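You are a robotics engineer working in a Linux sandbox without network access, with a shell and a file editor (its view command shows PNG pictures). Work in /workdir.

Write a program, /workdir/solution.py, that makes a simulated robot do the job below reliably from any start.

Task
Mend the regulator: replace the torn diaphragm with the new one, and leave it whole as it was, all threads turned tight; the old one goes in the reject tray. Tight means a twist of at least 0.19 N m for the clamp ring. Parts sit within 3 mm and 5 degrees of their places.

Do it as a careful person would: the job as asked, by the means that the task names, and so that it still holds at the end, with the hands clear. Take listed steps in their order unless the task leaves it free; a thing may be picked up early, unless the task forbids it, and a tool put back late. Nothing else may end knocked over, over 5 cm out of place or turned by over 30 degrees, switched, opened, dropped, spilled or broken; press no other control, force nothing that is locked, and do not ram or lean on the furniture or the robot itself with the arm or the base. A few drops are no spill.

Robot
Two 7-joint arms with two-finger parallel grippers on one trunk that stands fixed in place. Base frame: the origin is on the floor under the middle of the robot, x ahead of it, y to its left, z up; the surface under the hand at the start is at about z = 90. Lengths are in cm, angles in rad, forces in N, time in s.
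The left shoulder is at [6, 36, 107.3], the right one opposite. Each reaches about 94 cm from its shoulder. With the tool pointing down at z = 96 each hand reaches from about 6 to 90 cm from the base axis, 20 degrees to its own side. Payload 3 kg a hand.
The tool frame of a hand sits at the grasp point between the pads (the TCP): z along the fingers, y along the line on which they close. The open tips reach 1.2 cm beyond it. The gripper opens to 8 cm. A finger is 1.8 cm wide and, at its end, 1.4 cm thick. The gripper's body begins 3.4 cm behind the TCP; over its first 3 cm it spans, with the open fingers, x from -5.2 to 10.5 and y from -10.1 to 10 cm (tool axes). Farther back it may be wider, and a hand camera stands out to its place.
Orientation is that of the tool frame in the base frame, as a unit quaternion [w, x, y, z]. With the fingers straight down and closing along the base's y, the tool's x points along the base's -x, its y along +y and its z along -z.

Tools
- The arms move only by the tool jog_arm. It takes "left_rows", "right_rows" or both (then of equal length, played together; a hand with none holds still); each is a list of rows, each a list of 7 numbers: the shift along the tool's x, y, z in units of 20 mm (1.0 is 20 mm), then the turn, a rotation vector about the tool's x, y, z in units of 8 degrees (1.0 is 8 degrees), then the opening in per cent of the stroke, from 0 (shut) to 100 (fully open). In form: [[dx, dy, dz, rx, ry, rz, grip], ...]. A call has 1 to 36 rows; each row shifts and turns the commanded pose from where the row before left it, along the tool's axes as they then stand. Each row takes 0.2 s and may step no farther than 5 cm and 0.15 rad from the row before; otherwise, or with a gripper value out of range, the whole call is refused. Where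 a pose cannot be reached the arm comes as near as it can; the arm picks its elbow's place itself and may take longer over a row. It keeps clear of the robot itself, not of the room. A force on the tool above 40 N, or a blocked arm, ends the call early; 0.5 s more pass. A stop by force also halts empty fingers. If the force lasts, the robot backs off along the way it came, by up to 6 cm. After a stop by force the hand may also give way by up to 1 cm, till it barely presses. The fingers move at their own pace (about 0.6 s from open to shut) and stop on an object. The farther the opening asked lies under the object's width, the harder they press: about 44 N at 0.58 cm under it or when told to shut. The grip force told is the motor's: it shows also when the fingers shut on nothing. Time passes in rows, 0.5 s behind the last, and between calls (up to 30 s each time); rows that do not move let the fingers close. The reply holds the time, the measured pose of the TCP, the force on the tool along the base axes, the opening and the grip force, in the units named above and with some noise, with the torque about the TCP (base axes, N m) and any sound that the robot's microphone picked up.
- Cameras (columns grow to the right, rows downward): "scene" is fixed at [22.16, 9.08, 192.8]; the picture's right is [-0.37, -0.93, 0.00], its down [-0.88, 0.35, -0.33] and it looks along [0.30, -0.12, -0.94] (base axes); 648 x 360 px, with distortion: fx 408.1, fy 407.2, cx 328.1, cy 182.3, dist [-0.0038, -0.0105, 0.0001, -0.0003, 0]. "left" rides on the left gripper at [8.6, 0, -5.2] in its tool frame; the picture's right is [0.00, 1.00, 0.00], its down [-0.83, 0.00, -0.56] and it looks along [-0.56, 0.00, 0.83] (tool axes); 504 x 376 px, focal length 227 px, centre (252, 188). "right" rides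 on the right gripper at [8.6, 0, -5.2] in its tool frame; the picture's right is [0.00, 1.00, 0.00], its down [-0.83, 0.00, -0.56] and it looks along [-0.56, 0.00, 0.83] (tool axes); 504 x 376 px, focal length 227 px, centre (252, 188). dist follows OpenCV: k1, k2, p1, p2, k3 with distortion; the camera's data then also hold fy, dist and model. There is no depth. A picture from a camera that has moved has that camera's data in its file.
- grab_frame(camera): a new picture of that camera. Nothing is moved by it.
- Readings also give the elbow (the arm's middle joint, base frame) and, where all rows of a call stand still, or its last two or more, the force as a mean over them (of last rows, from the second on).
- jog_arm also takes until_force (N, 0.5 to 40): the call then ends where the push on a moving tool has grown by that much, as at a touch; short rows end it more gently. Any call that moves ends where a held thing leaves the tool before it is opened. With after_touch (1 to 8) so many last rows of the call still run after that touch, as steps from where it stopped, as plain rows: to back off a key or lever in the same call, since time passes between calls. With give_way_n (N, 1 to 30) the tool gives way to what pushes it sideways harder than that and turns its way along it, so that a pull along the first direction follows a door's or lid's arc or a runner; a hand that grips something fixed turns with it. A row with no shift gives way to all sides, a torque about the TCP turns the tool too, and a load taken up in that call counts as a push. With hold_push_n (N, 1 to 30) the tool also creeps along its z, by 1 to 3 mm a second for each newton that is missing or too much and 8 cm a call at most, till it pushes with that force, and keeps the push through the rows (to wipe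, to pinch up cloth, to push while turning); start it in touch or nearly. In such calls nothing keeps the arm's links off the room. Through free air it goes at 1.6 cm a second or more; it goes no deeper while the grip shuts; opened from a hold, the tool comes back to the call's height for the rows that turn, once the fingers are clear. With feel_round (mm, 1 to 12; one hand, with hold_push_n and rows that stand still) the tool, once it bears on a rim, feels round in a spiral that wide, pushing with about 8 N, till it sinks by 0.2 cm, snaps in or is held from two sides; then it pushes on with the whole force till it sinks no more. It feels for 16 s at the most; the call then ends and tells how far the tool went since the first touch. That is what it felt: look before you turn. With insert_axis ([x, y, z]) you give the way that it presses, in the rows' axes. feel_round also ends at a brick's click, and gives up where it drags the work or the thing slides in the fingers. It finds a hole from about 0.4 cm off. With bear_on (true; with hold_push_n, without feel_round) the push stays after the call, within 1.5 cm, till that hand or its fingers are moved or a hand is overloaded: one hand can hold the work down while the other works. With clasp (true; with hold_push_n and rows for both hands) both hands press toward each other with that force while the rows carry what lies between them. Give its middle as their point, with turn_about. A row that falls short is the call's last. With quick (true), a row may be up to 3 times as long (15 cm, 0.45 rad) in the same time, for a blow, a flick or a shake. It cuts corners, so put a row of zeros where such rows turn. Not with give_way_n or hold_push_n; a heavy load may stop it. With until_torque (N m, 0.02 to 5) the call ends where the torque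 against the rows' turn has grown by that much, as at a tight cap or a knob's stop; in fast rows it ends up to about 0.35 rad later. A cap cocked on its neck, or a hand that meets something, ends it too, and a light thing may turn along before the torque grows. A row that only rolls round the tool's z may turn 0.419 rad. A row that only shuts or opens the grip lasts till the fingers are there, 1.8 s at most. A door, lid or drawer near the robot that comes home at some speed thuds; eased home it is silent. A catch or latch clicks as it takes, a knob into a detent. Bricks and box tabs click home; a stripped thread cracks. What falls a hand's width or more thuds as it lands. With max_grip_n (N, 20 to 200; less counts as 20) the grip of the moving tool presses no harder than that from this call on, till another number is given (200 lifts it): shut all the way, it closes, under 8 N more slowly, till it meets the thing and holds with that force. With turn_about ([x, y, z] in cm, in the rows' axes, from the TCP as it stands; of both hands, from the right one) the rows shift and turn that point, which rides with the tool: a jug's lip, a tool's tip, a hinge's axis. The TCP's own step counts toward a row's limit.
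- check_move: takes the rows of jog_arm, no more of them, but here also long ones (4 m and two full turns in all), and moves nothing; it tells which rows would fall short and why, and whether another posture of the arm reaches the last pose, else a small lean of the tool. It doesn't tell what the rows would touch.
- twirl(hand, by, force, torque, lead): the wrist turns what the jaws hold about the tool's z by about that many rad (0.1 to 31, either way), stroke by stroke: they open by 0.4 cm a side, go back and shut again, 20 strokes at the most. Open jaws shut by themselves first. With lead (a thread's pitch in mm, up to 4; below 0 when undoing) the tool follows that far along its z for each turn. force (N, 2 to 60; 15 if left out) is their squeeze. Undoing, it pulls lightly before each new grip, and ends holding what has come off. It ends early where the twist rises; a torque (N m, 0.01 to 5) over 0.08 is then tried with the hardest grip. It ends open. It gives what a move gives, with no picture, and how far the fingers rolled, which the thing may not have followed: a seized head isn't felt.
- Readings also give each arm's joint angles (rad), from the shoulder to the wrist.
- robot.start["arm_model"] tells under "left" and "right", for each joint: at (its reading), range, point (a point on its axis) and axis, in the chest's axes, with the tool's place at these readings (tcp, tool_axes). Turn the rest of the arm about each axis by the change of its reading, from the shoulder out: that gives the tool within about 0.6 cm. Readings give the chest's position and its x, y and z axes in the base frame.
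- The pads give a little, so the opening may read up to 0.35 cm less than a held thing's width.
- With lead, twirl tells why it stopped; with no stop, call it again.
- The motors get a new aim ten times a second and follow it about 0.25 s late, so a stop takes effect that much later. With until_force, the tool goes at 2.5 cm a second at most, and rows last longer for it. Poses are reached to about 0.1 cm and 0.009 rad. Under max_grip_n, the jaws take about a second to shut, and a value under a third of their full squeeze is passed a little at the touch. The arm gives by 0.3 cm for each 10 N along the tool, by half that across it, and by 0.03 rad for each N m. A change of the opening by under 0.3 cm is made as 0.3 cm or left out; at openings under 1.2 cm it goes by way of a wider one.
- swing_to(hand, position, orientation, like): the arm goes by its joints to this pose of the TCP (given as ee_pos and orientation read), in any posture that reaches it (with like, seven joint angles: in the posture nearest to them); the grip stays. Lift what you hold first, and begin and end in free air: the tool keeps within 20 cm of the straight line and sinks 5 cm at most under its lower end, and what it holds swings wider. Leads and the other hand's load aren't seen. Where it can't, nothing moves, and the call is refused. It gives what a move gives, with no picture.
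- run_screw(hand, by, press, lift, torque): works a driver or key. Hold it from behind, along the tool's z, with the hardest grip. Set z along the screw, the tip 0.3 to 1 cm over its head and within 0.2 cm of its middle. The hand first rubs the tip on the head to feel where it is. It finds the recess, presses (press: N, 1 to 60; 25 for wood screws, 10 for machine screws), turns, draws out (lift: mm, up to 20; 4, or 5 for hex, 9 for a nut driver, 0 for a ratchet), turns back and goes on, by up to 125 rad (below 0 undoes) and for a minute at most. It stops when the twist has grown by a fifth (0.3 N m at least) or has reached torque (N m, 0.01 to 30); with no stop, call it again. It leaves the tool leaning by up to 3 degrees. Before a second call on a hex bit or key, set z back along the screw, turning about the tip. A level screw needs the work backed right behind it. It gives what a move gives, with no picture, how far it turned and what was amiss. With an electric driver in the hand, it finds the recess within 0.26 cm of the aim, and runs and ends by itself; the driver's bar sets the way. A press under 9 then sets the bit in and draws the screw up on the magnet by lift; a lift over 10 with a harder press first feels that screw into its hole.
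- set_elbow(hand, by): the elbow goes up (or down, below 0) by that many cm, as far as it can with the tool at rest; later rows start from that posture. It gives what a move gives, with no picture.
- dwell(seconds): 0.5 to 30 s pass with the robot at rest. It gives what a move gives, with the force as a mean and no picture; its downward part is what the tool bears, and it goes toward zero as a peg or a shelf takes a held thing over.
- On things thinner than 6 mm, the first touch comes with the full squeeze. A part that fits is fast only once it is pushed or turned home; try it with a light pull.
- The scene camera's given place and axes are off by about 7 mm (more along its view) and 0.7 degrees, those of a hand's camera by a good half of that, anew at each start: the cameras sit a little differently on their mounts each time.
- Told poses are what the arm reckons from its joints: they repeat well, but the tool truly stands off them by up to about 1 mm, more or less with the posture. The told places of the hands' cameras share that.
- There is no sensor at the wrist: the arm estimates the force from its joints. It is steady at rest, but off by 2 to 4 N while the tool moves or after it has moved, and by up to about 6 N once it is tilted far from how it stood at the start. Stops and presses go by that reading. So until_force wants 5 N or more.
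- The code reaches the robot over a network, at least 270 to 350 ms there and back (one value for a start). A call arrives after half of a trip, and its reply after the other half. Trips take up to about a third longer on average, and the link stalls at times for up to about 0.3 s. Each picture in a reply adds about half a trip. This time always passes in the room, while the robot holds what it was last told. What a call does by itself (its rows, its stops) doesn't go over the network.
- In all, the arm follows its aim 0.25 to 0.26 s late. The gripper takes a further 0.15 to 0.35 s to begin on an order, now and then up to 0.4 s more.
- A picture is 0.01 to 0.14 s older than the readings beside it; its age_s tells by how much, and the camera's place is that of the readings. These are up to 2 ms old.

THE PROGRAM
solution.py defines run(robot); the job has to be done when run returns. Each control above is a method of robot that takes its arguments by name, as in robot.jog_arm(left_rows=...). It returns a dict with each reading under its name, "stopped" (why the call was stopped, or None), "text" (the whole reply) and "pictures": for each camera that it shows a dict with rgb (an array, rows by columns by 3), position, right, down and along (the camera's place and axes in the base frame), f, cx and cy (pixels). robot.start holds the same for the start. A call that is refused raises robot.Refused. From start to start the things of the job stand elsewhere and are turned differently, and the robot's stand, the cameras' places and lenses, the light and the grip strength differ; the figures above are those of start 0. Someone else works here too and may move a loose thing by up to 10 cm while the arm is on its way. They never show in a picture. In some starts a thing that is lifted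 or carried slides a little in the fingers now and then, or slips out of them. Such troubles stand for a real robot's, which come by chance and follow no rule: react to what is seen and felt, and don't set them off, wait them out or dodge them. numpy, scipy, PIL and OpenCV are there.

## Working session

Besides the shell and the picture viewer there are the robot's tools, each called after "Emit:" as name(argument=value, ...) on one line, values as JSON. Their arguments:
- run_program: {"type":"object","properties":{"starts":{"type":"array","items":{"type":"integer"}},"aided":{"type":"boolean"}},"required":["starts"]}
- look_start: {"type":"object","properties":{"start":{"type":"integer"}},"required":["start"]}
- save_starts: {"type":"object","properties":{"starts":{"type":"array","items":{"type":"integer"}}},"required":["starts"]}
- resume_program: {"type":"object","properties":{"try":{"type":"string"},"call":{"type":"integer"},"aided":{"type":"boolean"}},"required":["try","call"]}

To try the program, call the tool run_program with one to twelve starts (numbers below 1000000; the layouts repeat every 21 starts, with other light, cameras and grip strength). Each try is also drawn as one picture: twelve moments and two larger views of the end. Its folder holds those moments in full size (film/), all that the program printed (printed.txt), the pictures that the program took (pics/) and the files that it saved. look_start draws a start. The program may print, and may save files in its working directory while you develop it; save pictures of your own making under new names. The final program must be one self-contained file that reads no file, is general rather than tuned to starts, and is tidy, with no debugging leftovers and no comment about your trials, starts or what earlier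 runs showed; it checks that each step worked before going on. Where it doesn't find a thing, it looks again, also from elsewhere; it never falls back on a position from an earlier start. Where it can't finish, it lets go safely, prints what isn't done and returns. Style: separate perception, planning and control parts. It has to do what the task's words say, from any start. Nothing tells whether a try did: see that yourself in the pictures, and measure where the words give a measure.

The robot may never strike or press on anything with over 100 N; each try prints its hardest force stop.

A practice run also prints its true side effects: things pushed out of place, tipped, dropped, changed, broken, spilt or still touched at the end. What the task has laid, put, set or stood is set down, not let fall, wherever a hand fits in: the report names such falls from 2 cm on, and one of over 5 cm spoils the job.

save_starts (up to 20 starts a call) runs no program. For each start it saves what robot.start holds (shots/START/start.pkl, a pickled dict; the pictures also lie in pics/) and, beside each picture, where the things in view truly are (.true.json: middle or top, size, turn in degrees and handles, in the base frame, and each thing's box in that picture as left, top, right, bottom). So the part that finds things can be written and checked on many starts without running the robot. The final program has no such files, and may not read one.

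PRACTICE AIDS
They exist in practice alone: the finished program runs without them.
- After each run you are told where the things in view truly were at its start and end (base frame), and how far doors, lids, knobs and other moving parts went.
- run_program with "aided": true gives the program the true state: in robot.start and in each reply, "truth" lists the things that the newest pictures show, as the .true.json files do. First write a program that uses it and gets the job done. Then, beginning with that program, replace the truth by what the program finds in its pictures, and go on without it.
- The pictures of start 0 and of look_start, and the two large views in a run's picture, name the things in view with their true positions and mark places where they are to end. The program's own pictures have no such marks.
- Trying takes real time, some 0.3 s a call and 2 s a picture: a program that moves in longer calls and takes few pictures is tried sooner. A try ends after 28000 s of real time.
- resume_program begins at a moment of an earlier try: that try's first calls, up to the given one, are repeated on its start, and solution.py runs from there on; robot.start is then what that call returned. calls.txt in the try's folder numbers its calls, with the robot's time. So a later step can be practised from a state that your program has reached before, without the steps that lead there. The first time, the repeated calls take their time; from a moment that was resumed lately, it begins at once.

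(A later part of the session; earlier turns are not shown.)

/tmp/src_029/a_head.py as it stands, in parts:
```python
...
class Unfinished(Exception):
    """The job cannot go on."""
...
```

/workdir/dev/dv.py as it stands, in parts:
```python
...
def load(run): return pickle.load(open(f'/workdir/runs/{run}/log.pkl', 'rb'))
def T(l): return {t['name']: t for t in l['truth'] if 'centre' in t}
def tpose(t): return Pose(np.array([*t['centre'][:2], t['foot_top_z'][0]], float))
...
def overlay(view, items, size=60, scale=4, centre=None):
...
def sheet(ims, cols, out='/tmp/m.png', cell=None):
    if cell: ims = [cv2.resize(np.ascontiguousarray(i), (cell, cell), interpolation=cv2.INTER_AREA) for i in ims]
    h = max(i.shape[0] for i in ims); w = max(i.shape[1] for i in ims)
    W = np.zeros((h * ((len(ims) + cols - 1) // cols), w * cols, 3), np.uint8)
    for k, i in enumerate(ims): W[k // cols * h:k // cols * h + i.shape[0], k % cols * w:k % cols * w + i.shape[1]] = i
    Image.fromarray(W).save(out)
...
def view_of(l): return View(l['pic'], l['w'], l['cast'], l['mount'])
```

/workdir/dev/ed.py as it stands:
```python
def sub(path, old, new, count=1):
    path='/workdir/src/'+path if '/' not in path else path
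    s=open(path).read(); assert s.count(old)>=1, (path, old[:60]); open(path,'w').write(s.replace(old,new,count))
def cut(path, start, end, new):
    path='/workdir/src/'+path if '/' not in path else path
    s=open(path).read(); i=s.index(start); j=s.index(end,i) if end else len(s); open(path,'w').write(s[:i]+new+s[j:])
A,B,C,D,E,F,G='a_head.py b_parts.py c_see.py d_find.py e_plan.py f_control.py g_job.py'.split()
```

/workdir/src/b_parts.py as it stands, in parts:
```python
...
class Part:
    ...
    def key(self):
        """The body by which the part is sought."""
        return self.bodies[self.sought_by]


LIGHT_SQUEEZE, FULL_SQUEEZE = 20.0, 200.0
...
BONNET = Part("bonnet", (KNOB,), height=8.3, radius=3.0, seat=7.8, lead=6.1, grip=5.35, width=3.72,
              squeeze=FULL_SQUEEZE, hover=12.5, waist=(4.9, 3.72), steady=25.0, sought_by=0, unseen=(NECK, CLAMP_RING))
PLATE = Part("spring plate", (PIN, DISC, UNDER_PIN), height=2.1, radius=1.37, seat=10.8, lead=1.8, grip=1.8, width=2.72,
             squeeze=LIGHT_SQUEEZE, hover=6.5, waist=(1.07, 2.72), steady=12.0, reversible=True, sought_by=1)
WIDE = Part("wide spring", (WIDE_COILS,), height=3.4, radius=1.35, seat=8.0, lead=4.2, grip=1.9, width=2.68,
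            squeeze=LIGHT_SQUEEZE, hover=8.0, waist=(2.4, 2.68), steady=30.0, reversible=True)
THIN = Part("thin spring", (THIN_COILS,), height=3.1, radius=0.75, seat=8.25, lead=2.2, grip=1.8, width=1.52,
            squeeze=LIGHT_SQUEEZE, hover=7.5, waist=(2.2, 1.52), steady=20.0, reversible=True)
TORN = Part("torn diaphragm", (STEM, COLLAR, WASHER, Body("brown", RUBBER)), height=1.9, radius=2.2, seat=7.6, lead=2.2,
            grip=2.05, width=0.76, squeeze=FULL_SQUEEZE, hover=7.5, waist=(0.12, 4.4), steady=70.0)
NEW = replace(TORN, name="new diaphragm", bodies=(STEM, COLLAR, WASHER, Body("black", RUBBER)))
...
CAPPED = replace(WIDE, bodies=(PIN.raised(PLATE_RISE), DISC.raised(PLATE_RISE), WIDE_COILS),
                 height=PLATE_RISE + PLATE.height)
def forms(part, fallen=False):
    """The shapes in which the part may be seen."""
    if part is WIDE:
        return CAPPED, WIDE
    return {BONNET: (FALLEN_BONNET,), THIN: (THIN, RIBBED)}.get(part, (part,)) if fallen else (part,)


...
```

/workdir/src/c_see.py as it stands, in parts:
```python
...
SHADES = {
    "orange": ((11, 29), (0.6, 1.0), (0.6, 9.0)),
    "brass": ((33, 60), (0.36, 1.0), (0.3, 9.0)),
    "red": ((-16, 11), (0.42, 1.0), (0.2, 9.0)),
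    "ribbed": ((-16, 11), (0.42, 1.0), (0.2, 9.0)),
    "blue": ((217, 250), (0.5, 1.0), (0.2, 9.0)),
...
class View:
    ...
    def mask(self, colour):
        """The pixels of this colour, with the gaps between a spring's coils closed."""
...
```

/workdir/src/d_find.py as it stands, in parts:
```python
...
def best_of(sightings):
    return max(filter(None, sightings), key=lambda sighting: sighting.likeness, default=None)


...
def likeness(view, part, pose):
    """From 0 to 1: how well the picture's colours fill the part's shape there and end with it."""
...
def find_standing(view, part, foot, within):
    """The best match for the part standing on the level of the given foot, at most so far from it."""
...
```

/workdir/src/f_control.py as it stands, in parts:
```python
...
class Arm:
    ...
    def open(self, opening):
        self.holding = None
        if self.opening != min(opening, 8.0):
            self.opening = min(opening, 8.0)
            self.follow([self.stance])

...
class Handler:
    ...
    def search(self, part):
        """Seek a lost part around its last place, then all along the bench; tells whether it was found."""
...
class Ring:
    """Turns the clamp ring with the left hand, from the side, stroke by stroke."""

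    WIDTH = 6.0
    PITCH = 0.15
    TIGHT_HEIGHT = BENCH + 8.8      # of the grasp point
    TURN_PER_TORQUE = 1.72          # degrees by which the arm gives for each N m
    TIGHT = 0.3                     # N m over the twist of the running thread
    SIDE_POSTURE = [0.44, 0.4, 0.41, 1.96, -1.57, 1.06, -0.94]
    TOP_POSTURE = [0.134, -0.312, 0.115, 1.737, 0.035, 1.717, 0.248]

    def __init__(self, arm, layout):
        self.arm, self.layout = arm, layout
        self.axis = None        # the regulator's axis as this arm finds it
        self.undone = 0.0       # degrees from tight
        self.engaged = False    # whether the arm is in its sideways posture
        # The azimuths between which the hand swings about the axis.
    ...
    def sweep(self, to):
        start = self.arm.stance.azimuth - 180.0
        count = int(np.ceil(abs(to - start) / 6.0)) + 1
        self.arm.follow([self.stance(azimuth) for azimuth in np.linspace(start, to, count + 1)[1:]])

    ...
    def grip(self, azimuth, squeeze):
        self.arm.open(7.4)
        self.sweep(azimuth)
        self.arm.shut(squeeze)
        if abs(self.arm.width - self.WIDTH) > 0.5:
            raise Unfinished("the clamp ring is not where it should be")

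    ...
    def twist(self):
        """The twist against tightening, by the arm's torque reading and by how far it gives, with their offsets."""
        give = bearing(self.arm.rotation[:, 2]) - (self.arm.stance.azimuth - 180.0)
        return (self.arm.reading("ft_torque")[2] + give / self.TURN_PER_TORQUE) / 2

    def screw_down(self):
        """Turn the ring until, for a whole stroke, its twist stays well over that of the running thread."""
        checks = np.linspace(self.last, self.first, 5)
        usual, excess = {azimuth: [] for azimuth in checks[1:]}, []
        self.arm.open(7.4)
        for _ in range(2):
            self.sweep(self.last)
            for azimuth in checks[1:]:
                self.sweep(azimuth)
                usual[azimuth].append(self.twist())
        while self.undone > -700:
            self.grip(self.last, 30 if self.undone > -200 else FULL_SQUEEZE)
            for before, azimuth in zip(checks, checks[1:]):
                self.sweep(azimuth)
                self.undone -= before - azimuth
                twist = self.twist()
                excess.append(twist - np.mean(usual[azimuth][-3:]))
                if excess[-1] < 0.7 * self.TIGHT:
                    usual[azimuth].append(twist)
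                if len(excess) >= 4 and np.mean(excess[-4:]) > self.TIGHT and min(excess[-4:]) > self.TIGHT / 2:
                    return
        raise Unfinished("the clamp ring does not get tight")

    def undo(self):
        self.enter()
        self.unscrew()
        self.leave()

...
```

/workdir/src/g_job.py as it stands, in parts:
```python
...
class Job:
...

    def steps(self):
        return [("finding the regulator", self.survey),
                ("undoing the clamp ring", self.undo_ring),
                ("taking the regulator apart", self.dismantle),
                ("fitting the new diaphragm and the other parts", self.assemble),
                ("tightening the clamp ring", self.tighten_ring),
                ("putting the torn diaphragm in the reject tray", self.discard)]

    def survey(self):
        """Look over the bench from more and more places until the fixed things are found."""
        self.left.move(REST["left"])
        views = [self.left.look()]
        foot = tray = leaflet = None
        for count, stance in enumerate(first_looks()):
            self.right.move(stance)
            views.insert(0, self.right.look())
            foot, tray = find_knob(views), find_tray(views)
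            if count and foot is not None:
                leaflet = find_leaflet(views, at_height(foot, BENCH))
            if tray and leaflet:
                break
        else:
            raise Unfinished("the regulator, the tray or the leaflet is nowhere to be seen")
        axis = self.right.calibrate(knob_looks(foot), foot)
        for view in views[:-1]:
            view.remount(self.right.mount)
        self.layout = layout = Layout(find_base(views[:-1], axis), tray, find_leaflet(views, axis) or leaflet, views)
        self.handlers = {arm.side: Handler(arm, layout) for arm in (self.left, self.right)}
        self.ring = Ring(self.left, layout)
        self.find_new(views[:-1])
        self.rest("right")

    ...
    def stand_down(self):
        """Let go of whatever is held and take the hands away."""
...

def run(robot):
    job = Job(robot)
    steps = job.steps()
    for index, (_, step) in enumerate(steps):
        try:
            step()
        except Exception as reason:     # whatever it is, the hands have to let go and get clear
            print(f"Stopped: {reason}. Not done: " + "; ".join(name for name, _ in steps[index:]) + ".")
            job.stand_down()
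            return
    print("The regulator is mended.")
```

View /tmp/m.png

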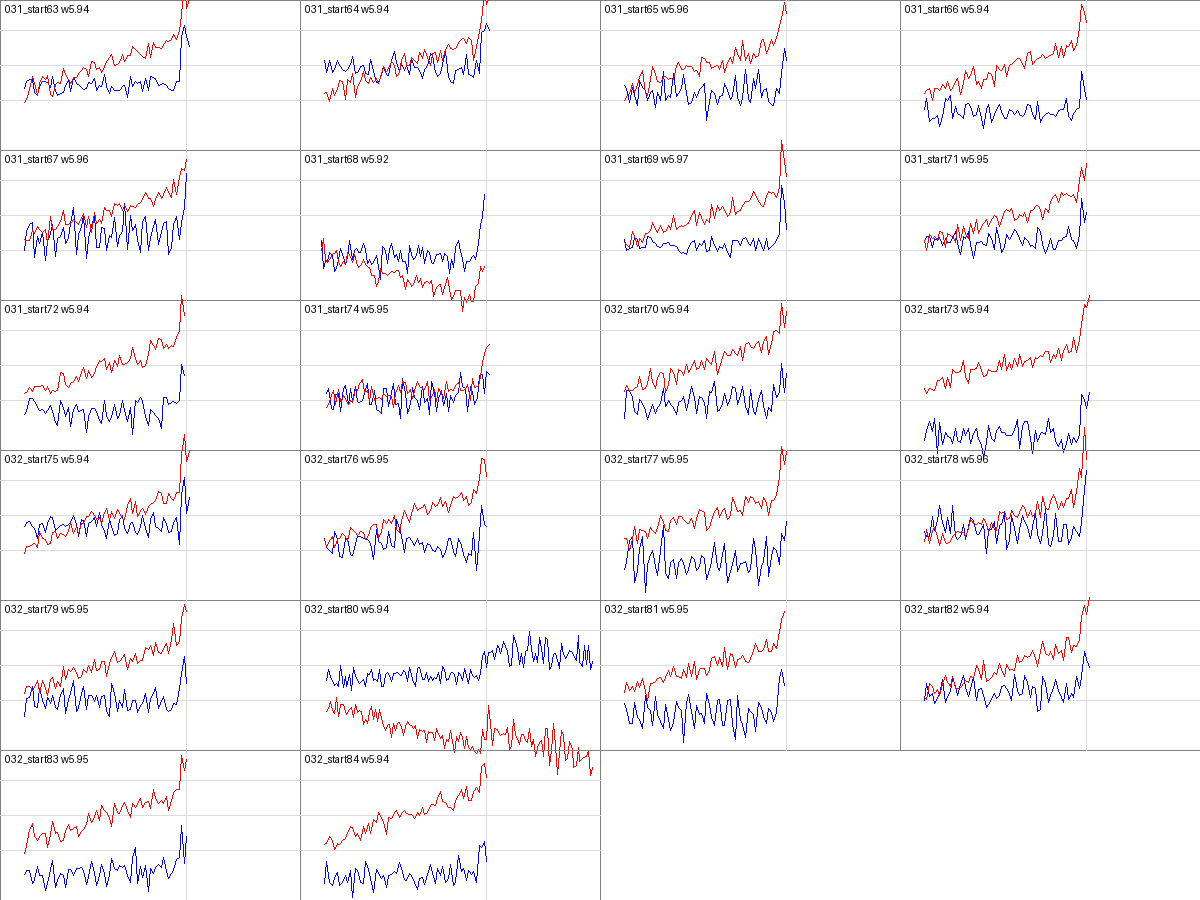

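```bash
cd /workdir/dev; cat > t29.py <<'E'
import numpy as np, os
def sure_rise(readings, period):
    index, best = np.arange(len(readings)), 0.0
    for start in range(2 * period, len(readings) - period + 1):
        model = np.column_stack([np.eye(period)[index % period], index, index >= start])
        spread = np.linalg.inv(model.T @ model)
        fit = spread @ model.T @ readings
        noise = max(np.std(readings - model @ fit, ddof=len(fit)), 0.06)
        best = max(best, fit[-1] - 2.0 * noise * np.sqrt(spread[-1, -1]))
    return best
fa=[];
for run in sorted(os.listdir('../runs')):
    p=f'../runs/{run}/twist.txt'
    if run[:3]<'025' or not os.path.exists(p) or not os.path.getsize(p): continue
    d=np.array([[float(l.split()[i]) for i in (0,2,4,6)] for l in open(p)])
    r=np.array([sure_rise(d[:n+1,2],4) for n in range(len(d))])
    free=d[:,0]>100; k=np.argmax(r>0.22) if (r>0.22).any() else None
    fa.append(r[free].max())
    print(run[1:3]+run[9:],'%.2f|%s|%.2f'%(r[free].max(), k and '%d/%d'%(d[k,0],d[-1,0]), r[-1]),end='  ')
print('\nmax while running',np.sort(fa)[-5:])
E
python t29.py; cat > t30.py <<'E'
from dv import *
import re, os
PN={'bonnet':BONNET,'thin spring':THIN,'wide spring':WIDE,'torn diaphragm':TORN,'new diaphragm':NEW,'spring plate':PLATE}
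rows={}; ims=[]
for run in sorted(os.listdir('../runs')):
    if run[:3] not in ('029','030','031','032'): continue
    L=load(run); part=None
    for line in open(f'../runs/{run}/trace.txt'):
        m=re.search(r'observe ([a-z ]+) -?\d',line)
        if m: part=m[1]
        m=re.search(r'look (\d+)',line)
        if m and part:
            l=L[int(m[1])]; t=T(l).get({'bonnet':'regulator bonnet'}.get(part,part)); p=PN[part]; name=part; part=None
            if not t or min(t['tilt'],180-t['tilt'])>3: continue
            v=view_of(l); due=tpose(t).foot
            if np.linalg.norm((due-v.tool_position)[:2])>1: continue
            s=best_of(find_standing(v,f,due,0.5) for f in forms(p))
            rows.setdefault((name,'seat' if due[2]>92 else 'bench'),[]).append((s.likeness,np.linalg.norm(s.pose.foot-due),run,int(m[1]),v,s))
for k,r in rows.items():
    r.sort(key=lambda x:x[0]); print(k,len(r),'L',np.array([x[0] for x in r[:5]]),'med %.2f'%r[len(r)//2][0],'err max %.2f'%max(x[1] for x in r),[x[2][1:3]+x[2][9:] for x in r[:3]])
    if 'diaph' in k[0]:
        for x in r[:2]:
            v,s=x[4],x[5]; ims.append(overlay(v,[(s.part,s.pose)],size=65,scale=2))
            w=view_of(load(x[2])[x[3]]); w.rgb=np.dstack([w.mask('brass')*2.,w.mask(s.part.key.colour)*1.5,w.mask(s.part.key.colour)*1.5]); ims.append(overlay(w,[(s.part,s.pose)],size=65,scale=2))
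sheet(ims,4)
E
python t30.py
```

```text
2521 0.04|0/-18|0.40  2524 0.00|18/0|0.45  2525 0.02|0/0|0.26  2527 0.00|None|0.21  2530 0.05|0/0|0.29  2531 0.03|-18/-18|0.28  2533 0.01|0/0|0.28  2535 0.09|18/18|0.24  2536 0.07|18/0|0.45  2540 0.01|0/0|0.35  2822 0.00|0/0|0.31  2828 0.04|None|0.20  2843 0.09|0/0|0.33  2844 0.00|None|0.19  2943 0.18|0/0|0.30  2945 0.04|0/-18|0.33  2949 0.06|0/0|0.35  2950 0.02|18/0|0.33  2951 0.05|0/-18|0.33  2952 0.05|0/0|0.29  2953 0.04|0/-16|0.34  2954 0.01|0/0|0.30  3044 0.06|None|0.15  3055 0.00|0/-88|0.33  3057 0.03|0/0|0.32  3058 0.03|-18/-18|0.28  3061 0.04|18/0|0.35  3062 0.04|18/0|0.48  3163 0.00|18/-18|0.54  3164 0.04|0/-18|0.45  3165 0.02|0/0|0.28  3166 0.04|0/0|0.25  3167 0.04|None|0.20  3168 0.08|30/15|0.40  3169 0.01|18/0|0.31  3171 0.03|0/0|0.25  3172 0.06|18/18|0.23  3174 0.02|-16/-16|0.27  3270 0.03|None|0.18  3273 0.06|0/-18|0.43  3275 0.01|0/-18|0.44  3276 0.03|0/0|0.28  3277 0.01|0/0|0.34  3278 0.01|0/0|0.37  3279 0.03|0/0|0.28  3280 0.00|-28/-715|0.26  3281 0.00|18/18|0.24  3282 0.04|0/-18|0.34  3283 0.02|0/0|0.25  3284 0.02|None|0.20  
max while running [0.06732679 0.07793676 0.08547627 0.09164136 0.18415413]Traceback (most recent call last):
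  File "/workdir/dev/t30.py", line 13, in <module>
    l=L[int(m[1])]; t=T(l).get({'bonnet':'regulator bonnet'}.get(part,part)); p=PN[part]; name=part; part=None
                                                                                ~~^^^^^^
KeyError: ' bonnet'
```

View /tmp/m.png

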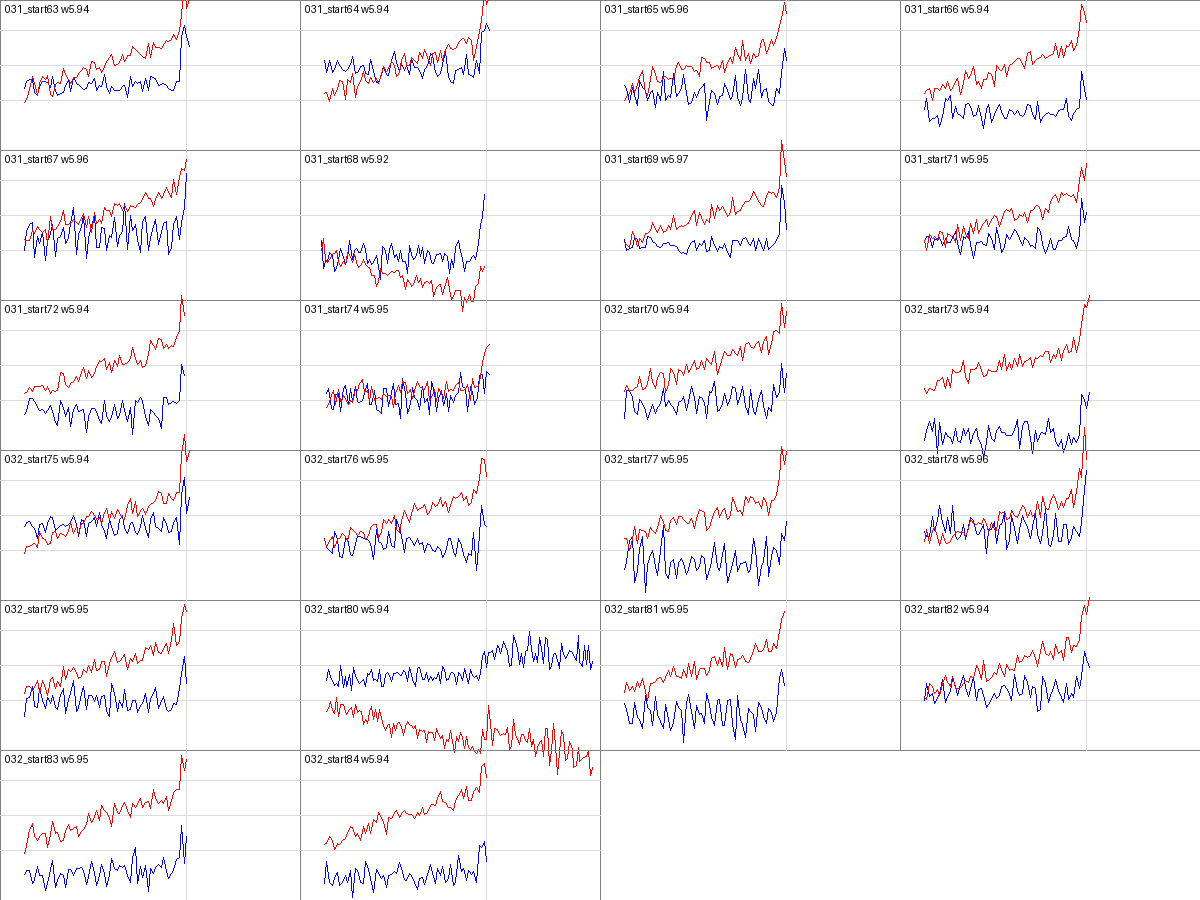

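```bash
cd /workdir/dev; cat > e36.py <<'E'
from ed import *
s=open('/workdir/src/'+D).read()
s+='''

def sure_rise(readings, period):
    """The step that the readings surely show, beyond their noise, their drift and what repeats with each stroke."""
    index, best = np.arange(len(readings)), 0.0
    for start in range(2 * period, len(readings) - period + 1):
        model = np.column_stack([np.eye(period)[index % period], index, index >= start])
        spread = np.linalg.inv(model.T @ model)
        fit = spread @ model.T @ readings
        noise = max(np.std(readings - model @ fit, ddof=len(fit)), 0.06)
        best = max(best, fit[-1] - 2.0 * noise * np.sqrt(spread[-1, -1]))
    return best
'''
open('/workdir/src/'+D,'w').write(s)
cut(F, '    def screw_down(self):', '    def undo(self):', '''    def screw_down(self):
        """Turn the ring until its twist has surely risen enough over that of the empty hand and the running thread."""
        checks, twists = np.linspace(self.last, self.first, 5)[1:], []
        self.arm.open(7.4)
        for _ in range(2):
            self.sweep(self.last)
            for azimuth in checks:
                self.sweep(azimuth)
                twists.append(self.twist())
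        while self.undone > -700:
            self.grip(self.last, self.SQUEEZE if self.undone > -200 else FULL_SQUEEZE)
            for azimuth in checks:
                self.sweep(azimuth)
                self.undone -= (self.last - self.first) / len(checks)
                twists.append(self.twist())
                if sure_rise(np.array(twists), len(checks)) > self.TIGHT:
                    return
        raise Unfinished("the clamp ring does not get tight")

''')
sub(F, '''    TIGHT = 0.3                     # N m over the twist of the running thread
''', '''    TIGHT = 0.21                    # N m, a little more than the task asks for
    SQUEEZE = 30.0                  # N, so that the jaws slip on the tight ring and do not strip its thread
''')
cut(G, '    def steps(self):', '    def survey', '''    def steps(self):
        """The steps in their order: name, method and whether the later ones depend on it."""
        return [("finding the regulator", self.survey, True),
                ("undoing the clamp ring", self.undo_ring, True),
                ("taking the regulator apart", self.dismantle, True),
                ("fitting the new diaphragm and the other parts", self.assemble, True),
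                ("tightening the clamp ring", self.tighten_ring, False),
                ("putting the torn diaphragm in the reject tray", self.discard, False)]

''')
cut(G, 'def run(robot):', None, '''def run(robot):
    job = Job(robot)
    left_to_do = [name for name, _, _ in job.steps()]
    for name, step, needed in job.steps():
        try:
            step()
            left_to_do.remove(name)
        except Exception as reason:     # whatever it is, the hands have to let go and get clear
            print(f"Stopped while {name}: {reason}.")
            job.stand_down()
            if needed:
                break
    print("Not done: " + "; ".join(left_to_do) + "." if left_to_do else "The regulator is mended.")
''')
E
python e36.py; sed -i 's/r.observe (\[a-z \]+) -?\\d./r"observe +([a-z][a-z ]+) -?\\d"/' t30.py; grep -n "observe" t30.py; python t30.py;  awk '{printf "%s:%s ", $1,$5}' ../runs/029_start43/twist.txt
```

```text
9:        m=re.search(r"observe +([a-z][a-z ]+) -?\d",line)
1120:0.18 1120:0.11 1120:0.04 1120:0.04 1120:0.06 1120:0.15 1120:-0.06 1120:-0.09 1102:0.11 1085:0.33 1068:0.33 1050:0.20 1032:0.17 1015:0.24 998:0.26 980:0.10 962:0.18 945:0.20 928:0.21 910:0.11 892:0.18 875:0.26 858:0.24 840:0.24 822:0.13 805:0.30 788:0.20 770:0.27 752:0.15 735:0.33 718:0.23 700:0.35 682:0.26 665:0.40 648:0.24 630:0.25 612:0.29 595:0.32 578:0.32 560:0.35 542:0.35 525:0.34 508:0.43 490:0.39 472:0.34 455:0.32 438:0.40 420:0.26 402:0.40 385:0.35 368:0.47 350:0.32 332:0.27 315:0.39 298:0.48 280:0.42 262:0.44 245:0.44 228:0.45 210:0.44 192:0.49 175:0.54 158:0.63 140:0.40 122:0.39 105:0.35 88:0.56 70:0.31 52:0.60 35:1.27 18:0.76 0:1.01 bash:  7666 Killed                     python t30.py
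```

View /tmp/m.png

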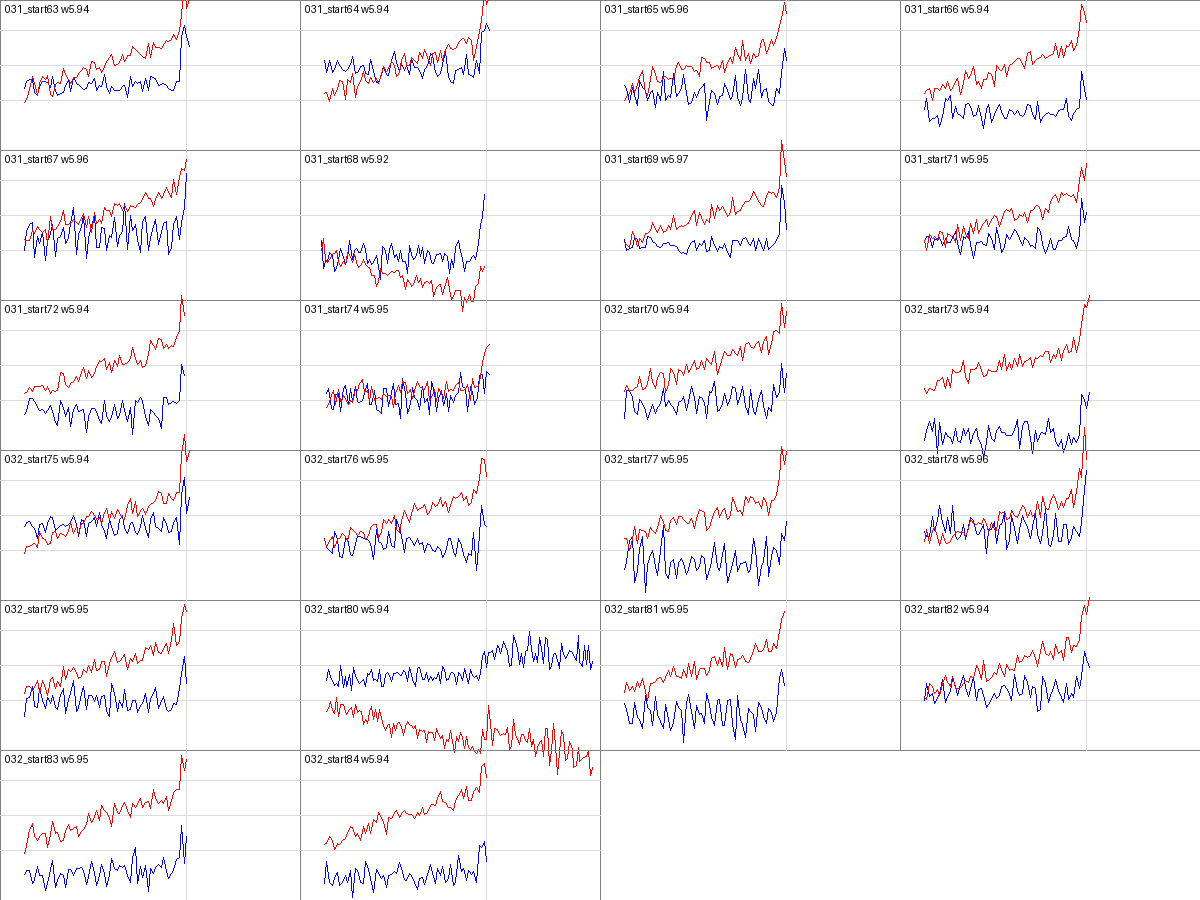

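```bash
cd /workdir/dev; rm -f /tmp/m.png; sed -i 's/run,int(m\[1\]),v,s))/run,int(m[1]),None,s))/; s/v,s=x\[4\],x\[5\];/v,s=view_of(load(x[2])[x[3]]),x[5];/' t30.py; python t30.py
```

```text
('bonnet', 'seat') 80 L [0.89 0.89 0.91 0.91 0.92] med 0.93 err max 0.19 ['3172', '3172', '3280']
('bonnet', 'bench') 87 L [0.91 0.91 0.91 0.91 0.92] med 0.94 err max 0.25 ['3280', '3172', '3282']
('wide spring', 'seat') 133 L [0.69 0.69 0.7  0.7  0.7 ] med 0.88 err max 0.33 ['2954', '3057', '2954']
('wide spring', 'bench') 84 L [0.86 0.88 0.88 0.88 0.88] med 0.90 err max 0.19 ['3281', '3281', '3172']
('spring plate', 'bench') 8 L [0.79 0.92 0.93 0.93 0.95] med 0.95 err max 0.29 ['2952', '3057', '2951']
('thin spring', 'seat') 87 L [0.89 0.9  0.91 0.91 0.91] med 0.94 err max 0.21 ['3172', '2953', '3058']
('thin spring', 'bench') 87 L [0.8  0.91 0.91 0.91 0.91] med 0.95 err max 0.19 ['3057', '3279', '2950']
('torn diaphragm', 'seat') 38 L [0.64 0.75 0.76 0.77 0.77] med 0.79 err max 0.16 ['3280', '2945', '3062']
('torn diaphragm', 'bench') 117 L [0.66 0.74 0.78 0.78 0.81] med 0.91 err max 0.28 ['3280', '3279', '3055']
('new diaphragm', 'bench') 46 L [0.52 0.58 0.8  0.82 0.83] med 0.89 err max 0.17 ['3166', '3281', '3172']
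('new diaphragm', 'seat') 72 L [0.7  0.71 0.71 0.72 0.72] med 0.77 err max 0.19 ['2944', '3279', '3165']
('spring plate', 'seat') 33 L [0.88 0.88 0.88 0.88 0.88] med 0.88 err max 0.09 ['2951', '2954', '2954']
```

View /tmp/m.png

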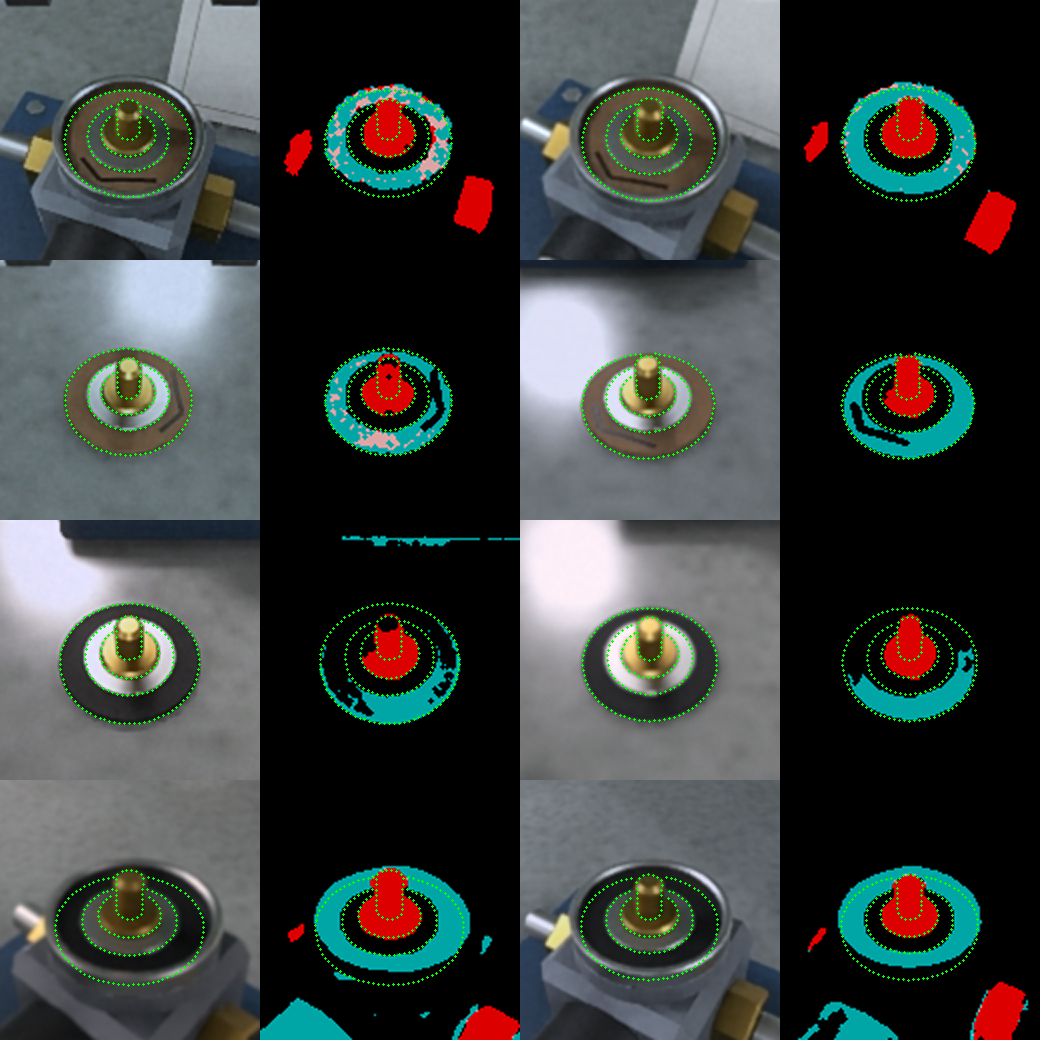

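```bash
cd /workdir/dev; cat > t31.py <<'E'
from dv import *
import re, os
PN={'torn diaphragm':TORN,'new diaphragm':NEW,'spring plate':PLATE,'wide spring':CAPPED}
base=dict(SHADES)
opts={'now':{}, 'black.48':{'black':((-60,300),(0,.4),(0,.48))}, 'black.54':{'black':((-60,300),(0,.4),(0,.54))}, 'black.6':{'black':((-60,300),(0,.4),(0,.6))},
 'brass35':{'brass':((35,60),(.36,1),(.3,9))}, 'brass37':{'brass':((37,62),(.36,1),(.3,9))}, 'brass35s':{'brass':((35,62),(.42,1),(.3,9))},
 'b36br38':{'brass':((36,62),(.36,1),(.3,9)),'brown':((10,38),(.2,.62),(.22,1.4))}}
rows={}
for run in sorted(os.listdir('../runs')):
    if run[:3] not in ('025','028','029','030','031','032') or not os.path.exists(f'../runs/{run}/log.pkl'): continue
    L=load(run); part=None
    for line in open(f'../runs/{run}/trace.txt'):
        m=re.search(r"observe +([a-z][a-z ]+) -?\d",line)
        if m: part=m[1]
        m=re.search(r'look (\d+)',line)
        if m and part:
            l=L[int(m[1])]; name=part; part=None
            if name not in PN or not l.get('truth') or 'w' not in l: continue
            t=T(l).get(name); p=PN[name]
            if not t or t['tilt']>3: continue
            if p is CAPPED and np.linalg.norm(np.array(T(l).get('spring plate',{'centre':[0,0]})['centre'][:2])-t['centre'][:2])>.5: continue
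            v=view_of(l); due=tpose(t).foot
            if np.linalg.norm((due-v.tool_position)[:2])>1: continue
            SHADES.update(base); s=find_standing(v,p,due,0.5)
            for o,ch in opts.items():
                SHADES.update(base); SHADES.update(ch); v.masks={}
                rows.setdefault((name,'seat' if due[2]>92 else 'bench'),{}).setdefault(o,[]).append((likeness(v,p,s.pose), likeness(v,{TORN:NEW,NEW:TORN}.get(p,p),s.pose)))
for k,r in rows.items():
    print(k)
    for o,x in r.items():
        x=np.array(x); print('   %-9s'%o,np.sort(x[:,0])[:4],'med %.2f'%np.median(x[:,0]),'other max %.2f'%x[:,1].max() if 'diaph' in k[0] else '')
E
python t31.py
```

```text
('wide spring', 'seat')
   now       [0.85 0.85 0.86 0.86] med 0.89 
   black.48  [0.85 0.85 0.86 0.86] med 0.89 
   black.54  [0.85 0.85 0.86 0.86] med 0.89 
   black.6   [0.85 0.85 0.86 0.86] med 0.89 
   brass35   [0.85 0.86 0.86 0.86] med 0.89 
   brass37   [0.83 0.83 0.83 0.84] med 0.88 
   brass35s  [0.84 0.84 0.85 0.85] med 0.88 
   b36br38   [0.85 0.85 0.85 0.85] med 0.89 
('wide spring', 'bench')
   now       [0.86 0.86 0.87 0.87] med 0.90 
   black.48  [0.86 0.86 0.87 0.87] med 0.90 
   black.54  [0.86 0.86 0.87 0.87] med 0.90 
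   black.6   [0.86 0.86 0.87 0.87] med 0.90 
   brass35   [0.86 0.86 0.87 0.87] med 0.90 
   brass37   [0.84 0.85 0.85 0.85] med 0.89 
   brass35s  [0.85 0.85 0.85 0.85] med 0.89 
   b36br38   [0.86 0.86 0.86 0.86] med 0.90 
('torn diaphragm', 'seat')
   now       [0.64 0.75 0.76 0.77] med 0.80 other max 0.35
   black.48  [0.64 0.75 0.76 0.77] med 0.80 other max 0.35
   black.54  [0.64 0.75 0.76 0.77] med 0.80 other max 0.37
   black.6   [0.64 0.75 0.76 0.77] med 0.80 other max 0.38
   brass35   [0.73 0.77 0.77 0.77] med 0.79 other max 0.35
   brass37   [0.68 0.69 0.69 0.7 ] med 0.76 other max 0.35
   brass35s  [0.72 0.77 0.77 0.77] med 0.79 other max 0.34
   b36br38   [0.69 0.69 0.69 0.71] med 0.77 other max 0.35
('torn diaphragm', 'bench')
   now       [0.66 0.74 0.78 0.78] med 0.91 other max 0.36
   black.48  [0.66 0.74 0.78 0.78] med 0.91 other max 0.36
   black.54  [0.66 0.74 0.78 0.78] med 0.91 other max 0.37
   black.6   [0.66 0.74 0.78 0.78] med 0.91 other max 0.38
   brass35   [0.73 0.74 0.76 0.76] med 0.91 other max 0.36
   brass37   [0.68 0.69 0.69 0.7 ] med 0.87 other max 0.36
   brass35s  [0.69 0.71 0.75 0.76] med 0.90 other max 0.36
   b36br38   [0.71 0.71 0.71 0.72] med 0.89 other max 0.36
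('new diaphragm', 'bench')
   now       [0.43 0.51 0.52 0.58] med 0.89 other max 0.36
   black.48  [0.51 0.64 0.71 0.72] med 0.91 other max 0.36
   black.54  [0.49 0.74 0.77 0.79] med 0.92 other max 0.36
   black.6   [0.47 0.8  0.8  0.81] med 0.93 other max 0.36
   brass35   [0.43 0.51 0.52 0.58] med 0.89 other max 0.36
   brass37   [0.4  0.49 0.49 0.56] med 0.85 other max 0.36
   brass35s  [0.41 0.5  0.51 0.55] med 0.88 other max 0.36
   b36br38   [0.43 0.51 0.51 0.58] med 0.89 other max 0.36
('new diaphragm', 'seat')
   now       [0.7  0.71 0.71 0.72] med 0.77 other max 0.35
   black.48  [0.7  0.71 0.71 0.71] med 0.77 other max 0.35
   black.54  [0.67 0.67 0.7  0.71] med 0.76 other max 0.35
   black.6   [0.61 0.62 0.63 0.66] med 0.74 other max 0.35
   brass35   [0.7  0.71 0.71 0.72] med 0.77 other max 0.35
   brass37   [0.67 0.67 0.67 0.69] med 0.74 other max 0.35
   brass35s  [0.7  0.7  0.71 0.71] med 0.77 other max 0.35
   b36br38   [0.7  0.71 0.71 0.71] med 0.77 other max 0.36
('spring plate', 'bench')
   now       [0.92 0.93 0.93 0.96] med 0.93 
   black.48  [0.92 0.93 0.93 0.96] med 0.93 
   black.54  [0.92 0.93 0.93 0.96] med 0.93 
   black.6   [0.92 0.93 0.93 0.96] med 0.93 
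   brass35   [0.92 0.93 0.93 0.96] med 0.93 
   brass37   [0.9  0.91 0.92 0.93] med 0.92 
   brass35s  [0.9  0.9  0.9  0.93] med 0.90 
   b36br38   [0.92 0.93 0.93 0.94] med 0.93 
('spring plate', 'seat')
   now       [0.88 0.88 0.88 0.88] med 0.88 
   black.48  [0.88 0.88 0.88 0.88] med 0.88 
   black.54  [0.88 0.88 0.88 0.88] med 0.88 
   black.6   [0.88 0.88 0.88 0.88] med 0.88 
   brass35   [0.88 0.88 0.88 0.88] med 0.88 
   brass37   [0.82 0.82 0.82 0.82] med 0.83 
   brass35s  [0.86 0.86 0.86 0.86] med 0.86 
   b36br38   [0.85 0.85 0.86 0.86] med 0.86 
```

```bash
cd /workdir; ls; cat build.sh; wc -l src/*; grep -n "SHADES" -A22 src/c_see.py | head -80
```

```text
build.sh
dev
pics
runs
shots
solution.py
src
start0
#!/bin/bash
cd /workdir
cat src/[a-z]_*.py "$@" > solution.py && python -m pyflakes solution.py 2>/dev/null | head; python -c "import ast;ast.parse(open('/workdir/solution.py').read())" && wc -l solution.py
  103 src/a_head.py
   94 src/b_parts.py
  226 src/c_see.py
  247 src/d_find.py
  415 src/e_plan.py
  450 src/f_control.py
  192 src/g_job.py
 1727 total
23:SHADES = {
24-    "orange": ((11, 29), (0.6, 1.0), (0.6, 9.0)),
25-    "brass": ((33, 60), (0.36, 1.0), (0.3, 9.0)),
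26-    "red": ((-16, 11), (0.42, 1.0), (0.2, 9.0)),
27-    "ribbed": ((-16, 11), (0.42, 1.0), (0.2, 9.0)),
28-    "blue": ((217, 250), (0.5, 1.0), (0.2, 9.0)),
29-    "navy": ((198, 222), (0.28, 0.65), (0.25, 1.1)),
30-    "brown": ((12, 35), (0.24, 0.62), (0.22, 1.4)),
31-    "black": ((-60, 300), (0.0, 0.4), (0.0, 0.42)),
32-    "white": ((-60, 300), (0.0, 0.22), (1.28, 9.0)),
33-    "grey": ((-60, 300), (0.0, 0.2), (0.5, 9.0)),
34-}
35-
36-
37-def disc(size):
38-    return cv2.getStructuringElement(cv2.MORPH_ELLIPSE, (size, size))
39-
40-
41-class View:
42-    """A hand camera's picture, balanced so that the bench is grey of brightness one."""
43-
44-    def __init__(self, picture, opening, cast, mount):
45-        rgb = cv2.GaussianBlur(picture["rgb"].astype(np.float32), (0, 0), 0.6) / cast
--
96:            low, high = np.array(SHADES[colour]).T
97-            mask = np.all((self.hsv >= low) & (self.hsv <= high), axis=-1).astype(np.uint8)
98-            mask = cv2.morphologyEx(mask, cv2.MORPH_CLOSE, disc(7 if colour in ("red", "ribbed", "blue") else 3))
99-            self.masks[colour] = (self.without_tray(mask) if colour == "ribbed" else mask) * (self.fingers == 0)
100-        return self.masks[colour]
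101-
102-    def without_tray(self, red):
103-        """Of the red pixels, those of narrow patches and those with the fine light and dark of coils."""
104-        width = int(2.6 * self.focal / (self.place[2] - BENCH)) | 1
105-        broad = cv2.dilate(cv2.morphologyEx(red, cv2.MORPH_OPEN, disc(width)), disc(3))
106-        grooves = cv2.morphologyEx(self.rgb[..., 0], cv2.MORPH_BLACKHAT, disc(5)) > 0.07
107-        kept = cv2.morphologyEx(red & (grooves | (broad == 0)), cv2.MORPH_CLOSE, disc(9))
108-        return cv2.morphologyEx(kept, cv2.MORPH_OPEN, disc(5))
109-
110-    def patches(self, colour):
111-        """The convex outlines of the patches of this colour, largest patch first."""
112-        found = cv2.findContours(self.mask(colour), cv2.RETR_EXTERNAL, cv2.CHAIN_APPROX_SIMPLE)[0]
113-        found = sorted((patch for patch in found if cv2.contourArea(patch) > 15), key=cv2.contourArea, reverse=True)
114-        return [cv2.convexHull(patch)[:, 0].astype(np.float32) for patch in found]
115-
116-    def paint(self, image, points, value=1):
117-        """Fill the hull of the points, as seen from here, into the image."""
118-        corners = np.round(np.clip(self.project(points), -2000, 2000) * 16).astype(np.int32)
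```

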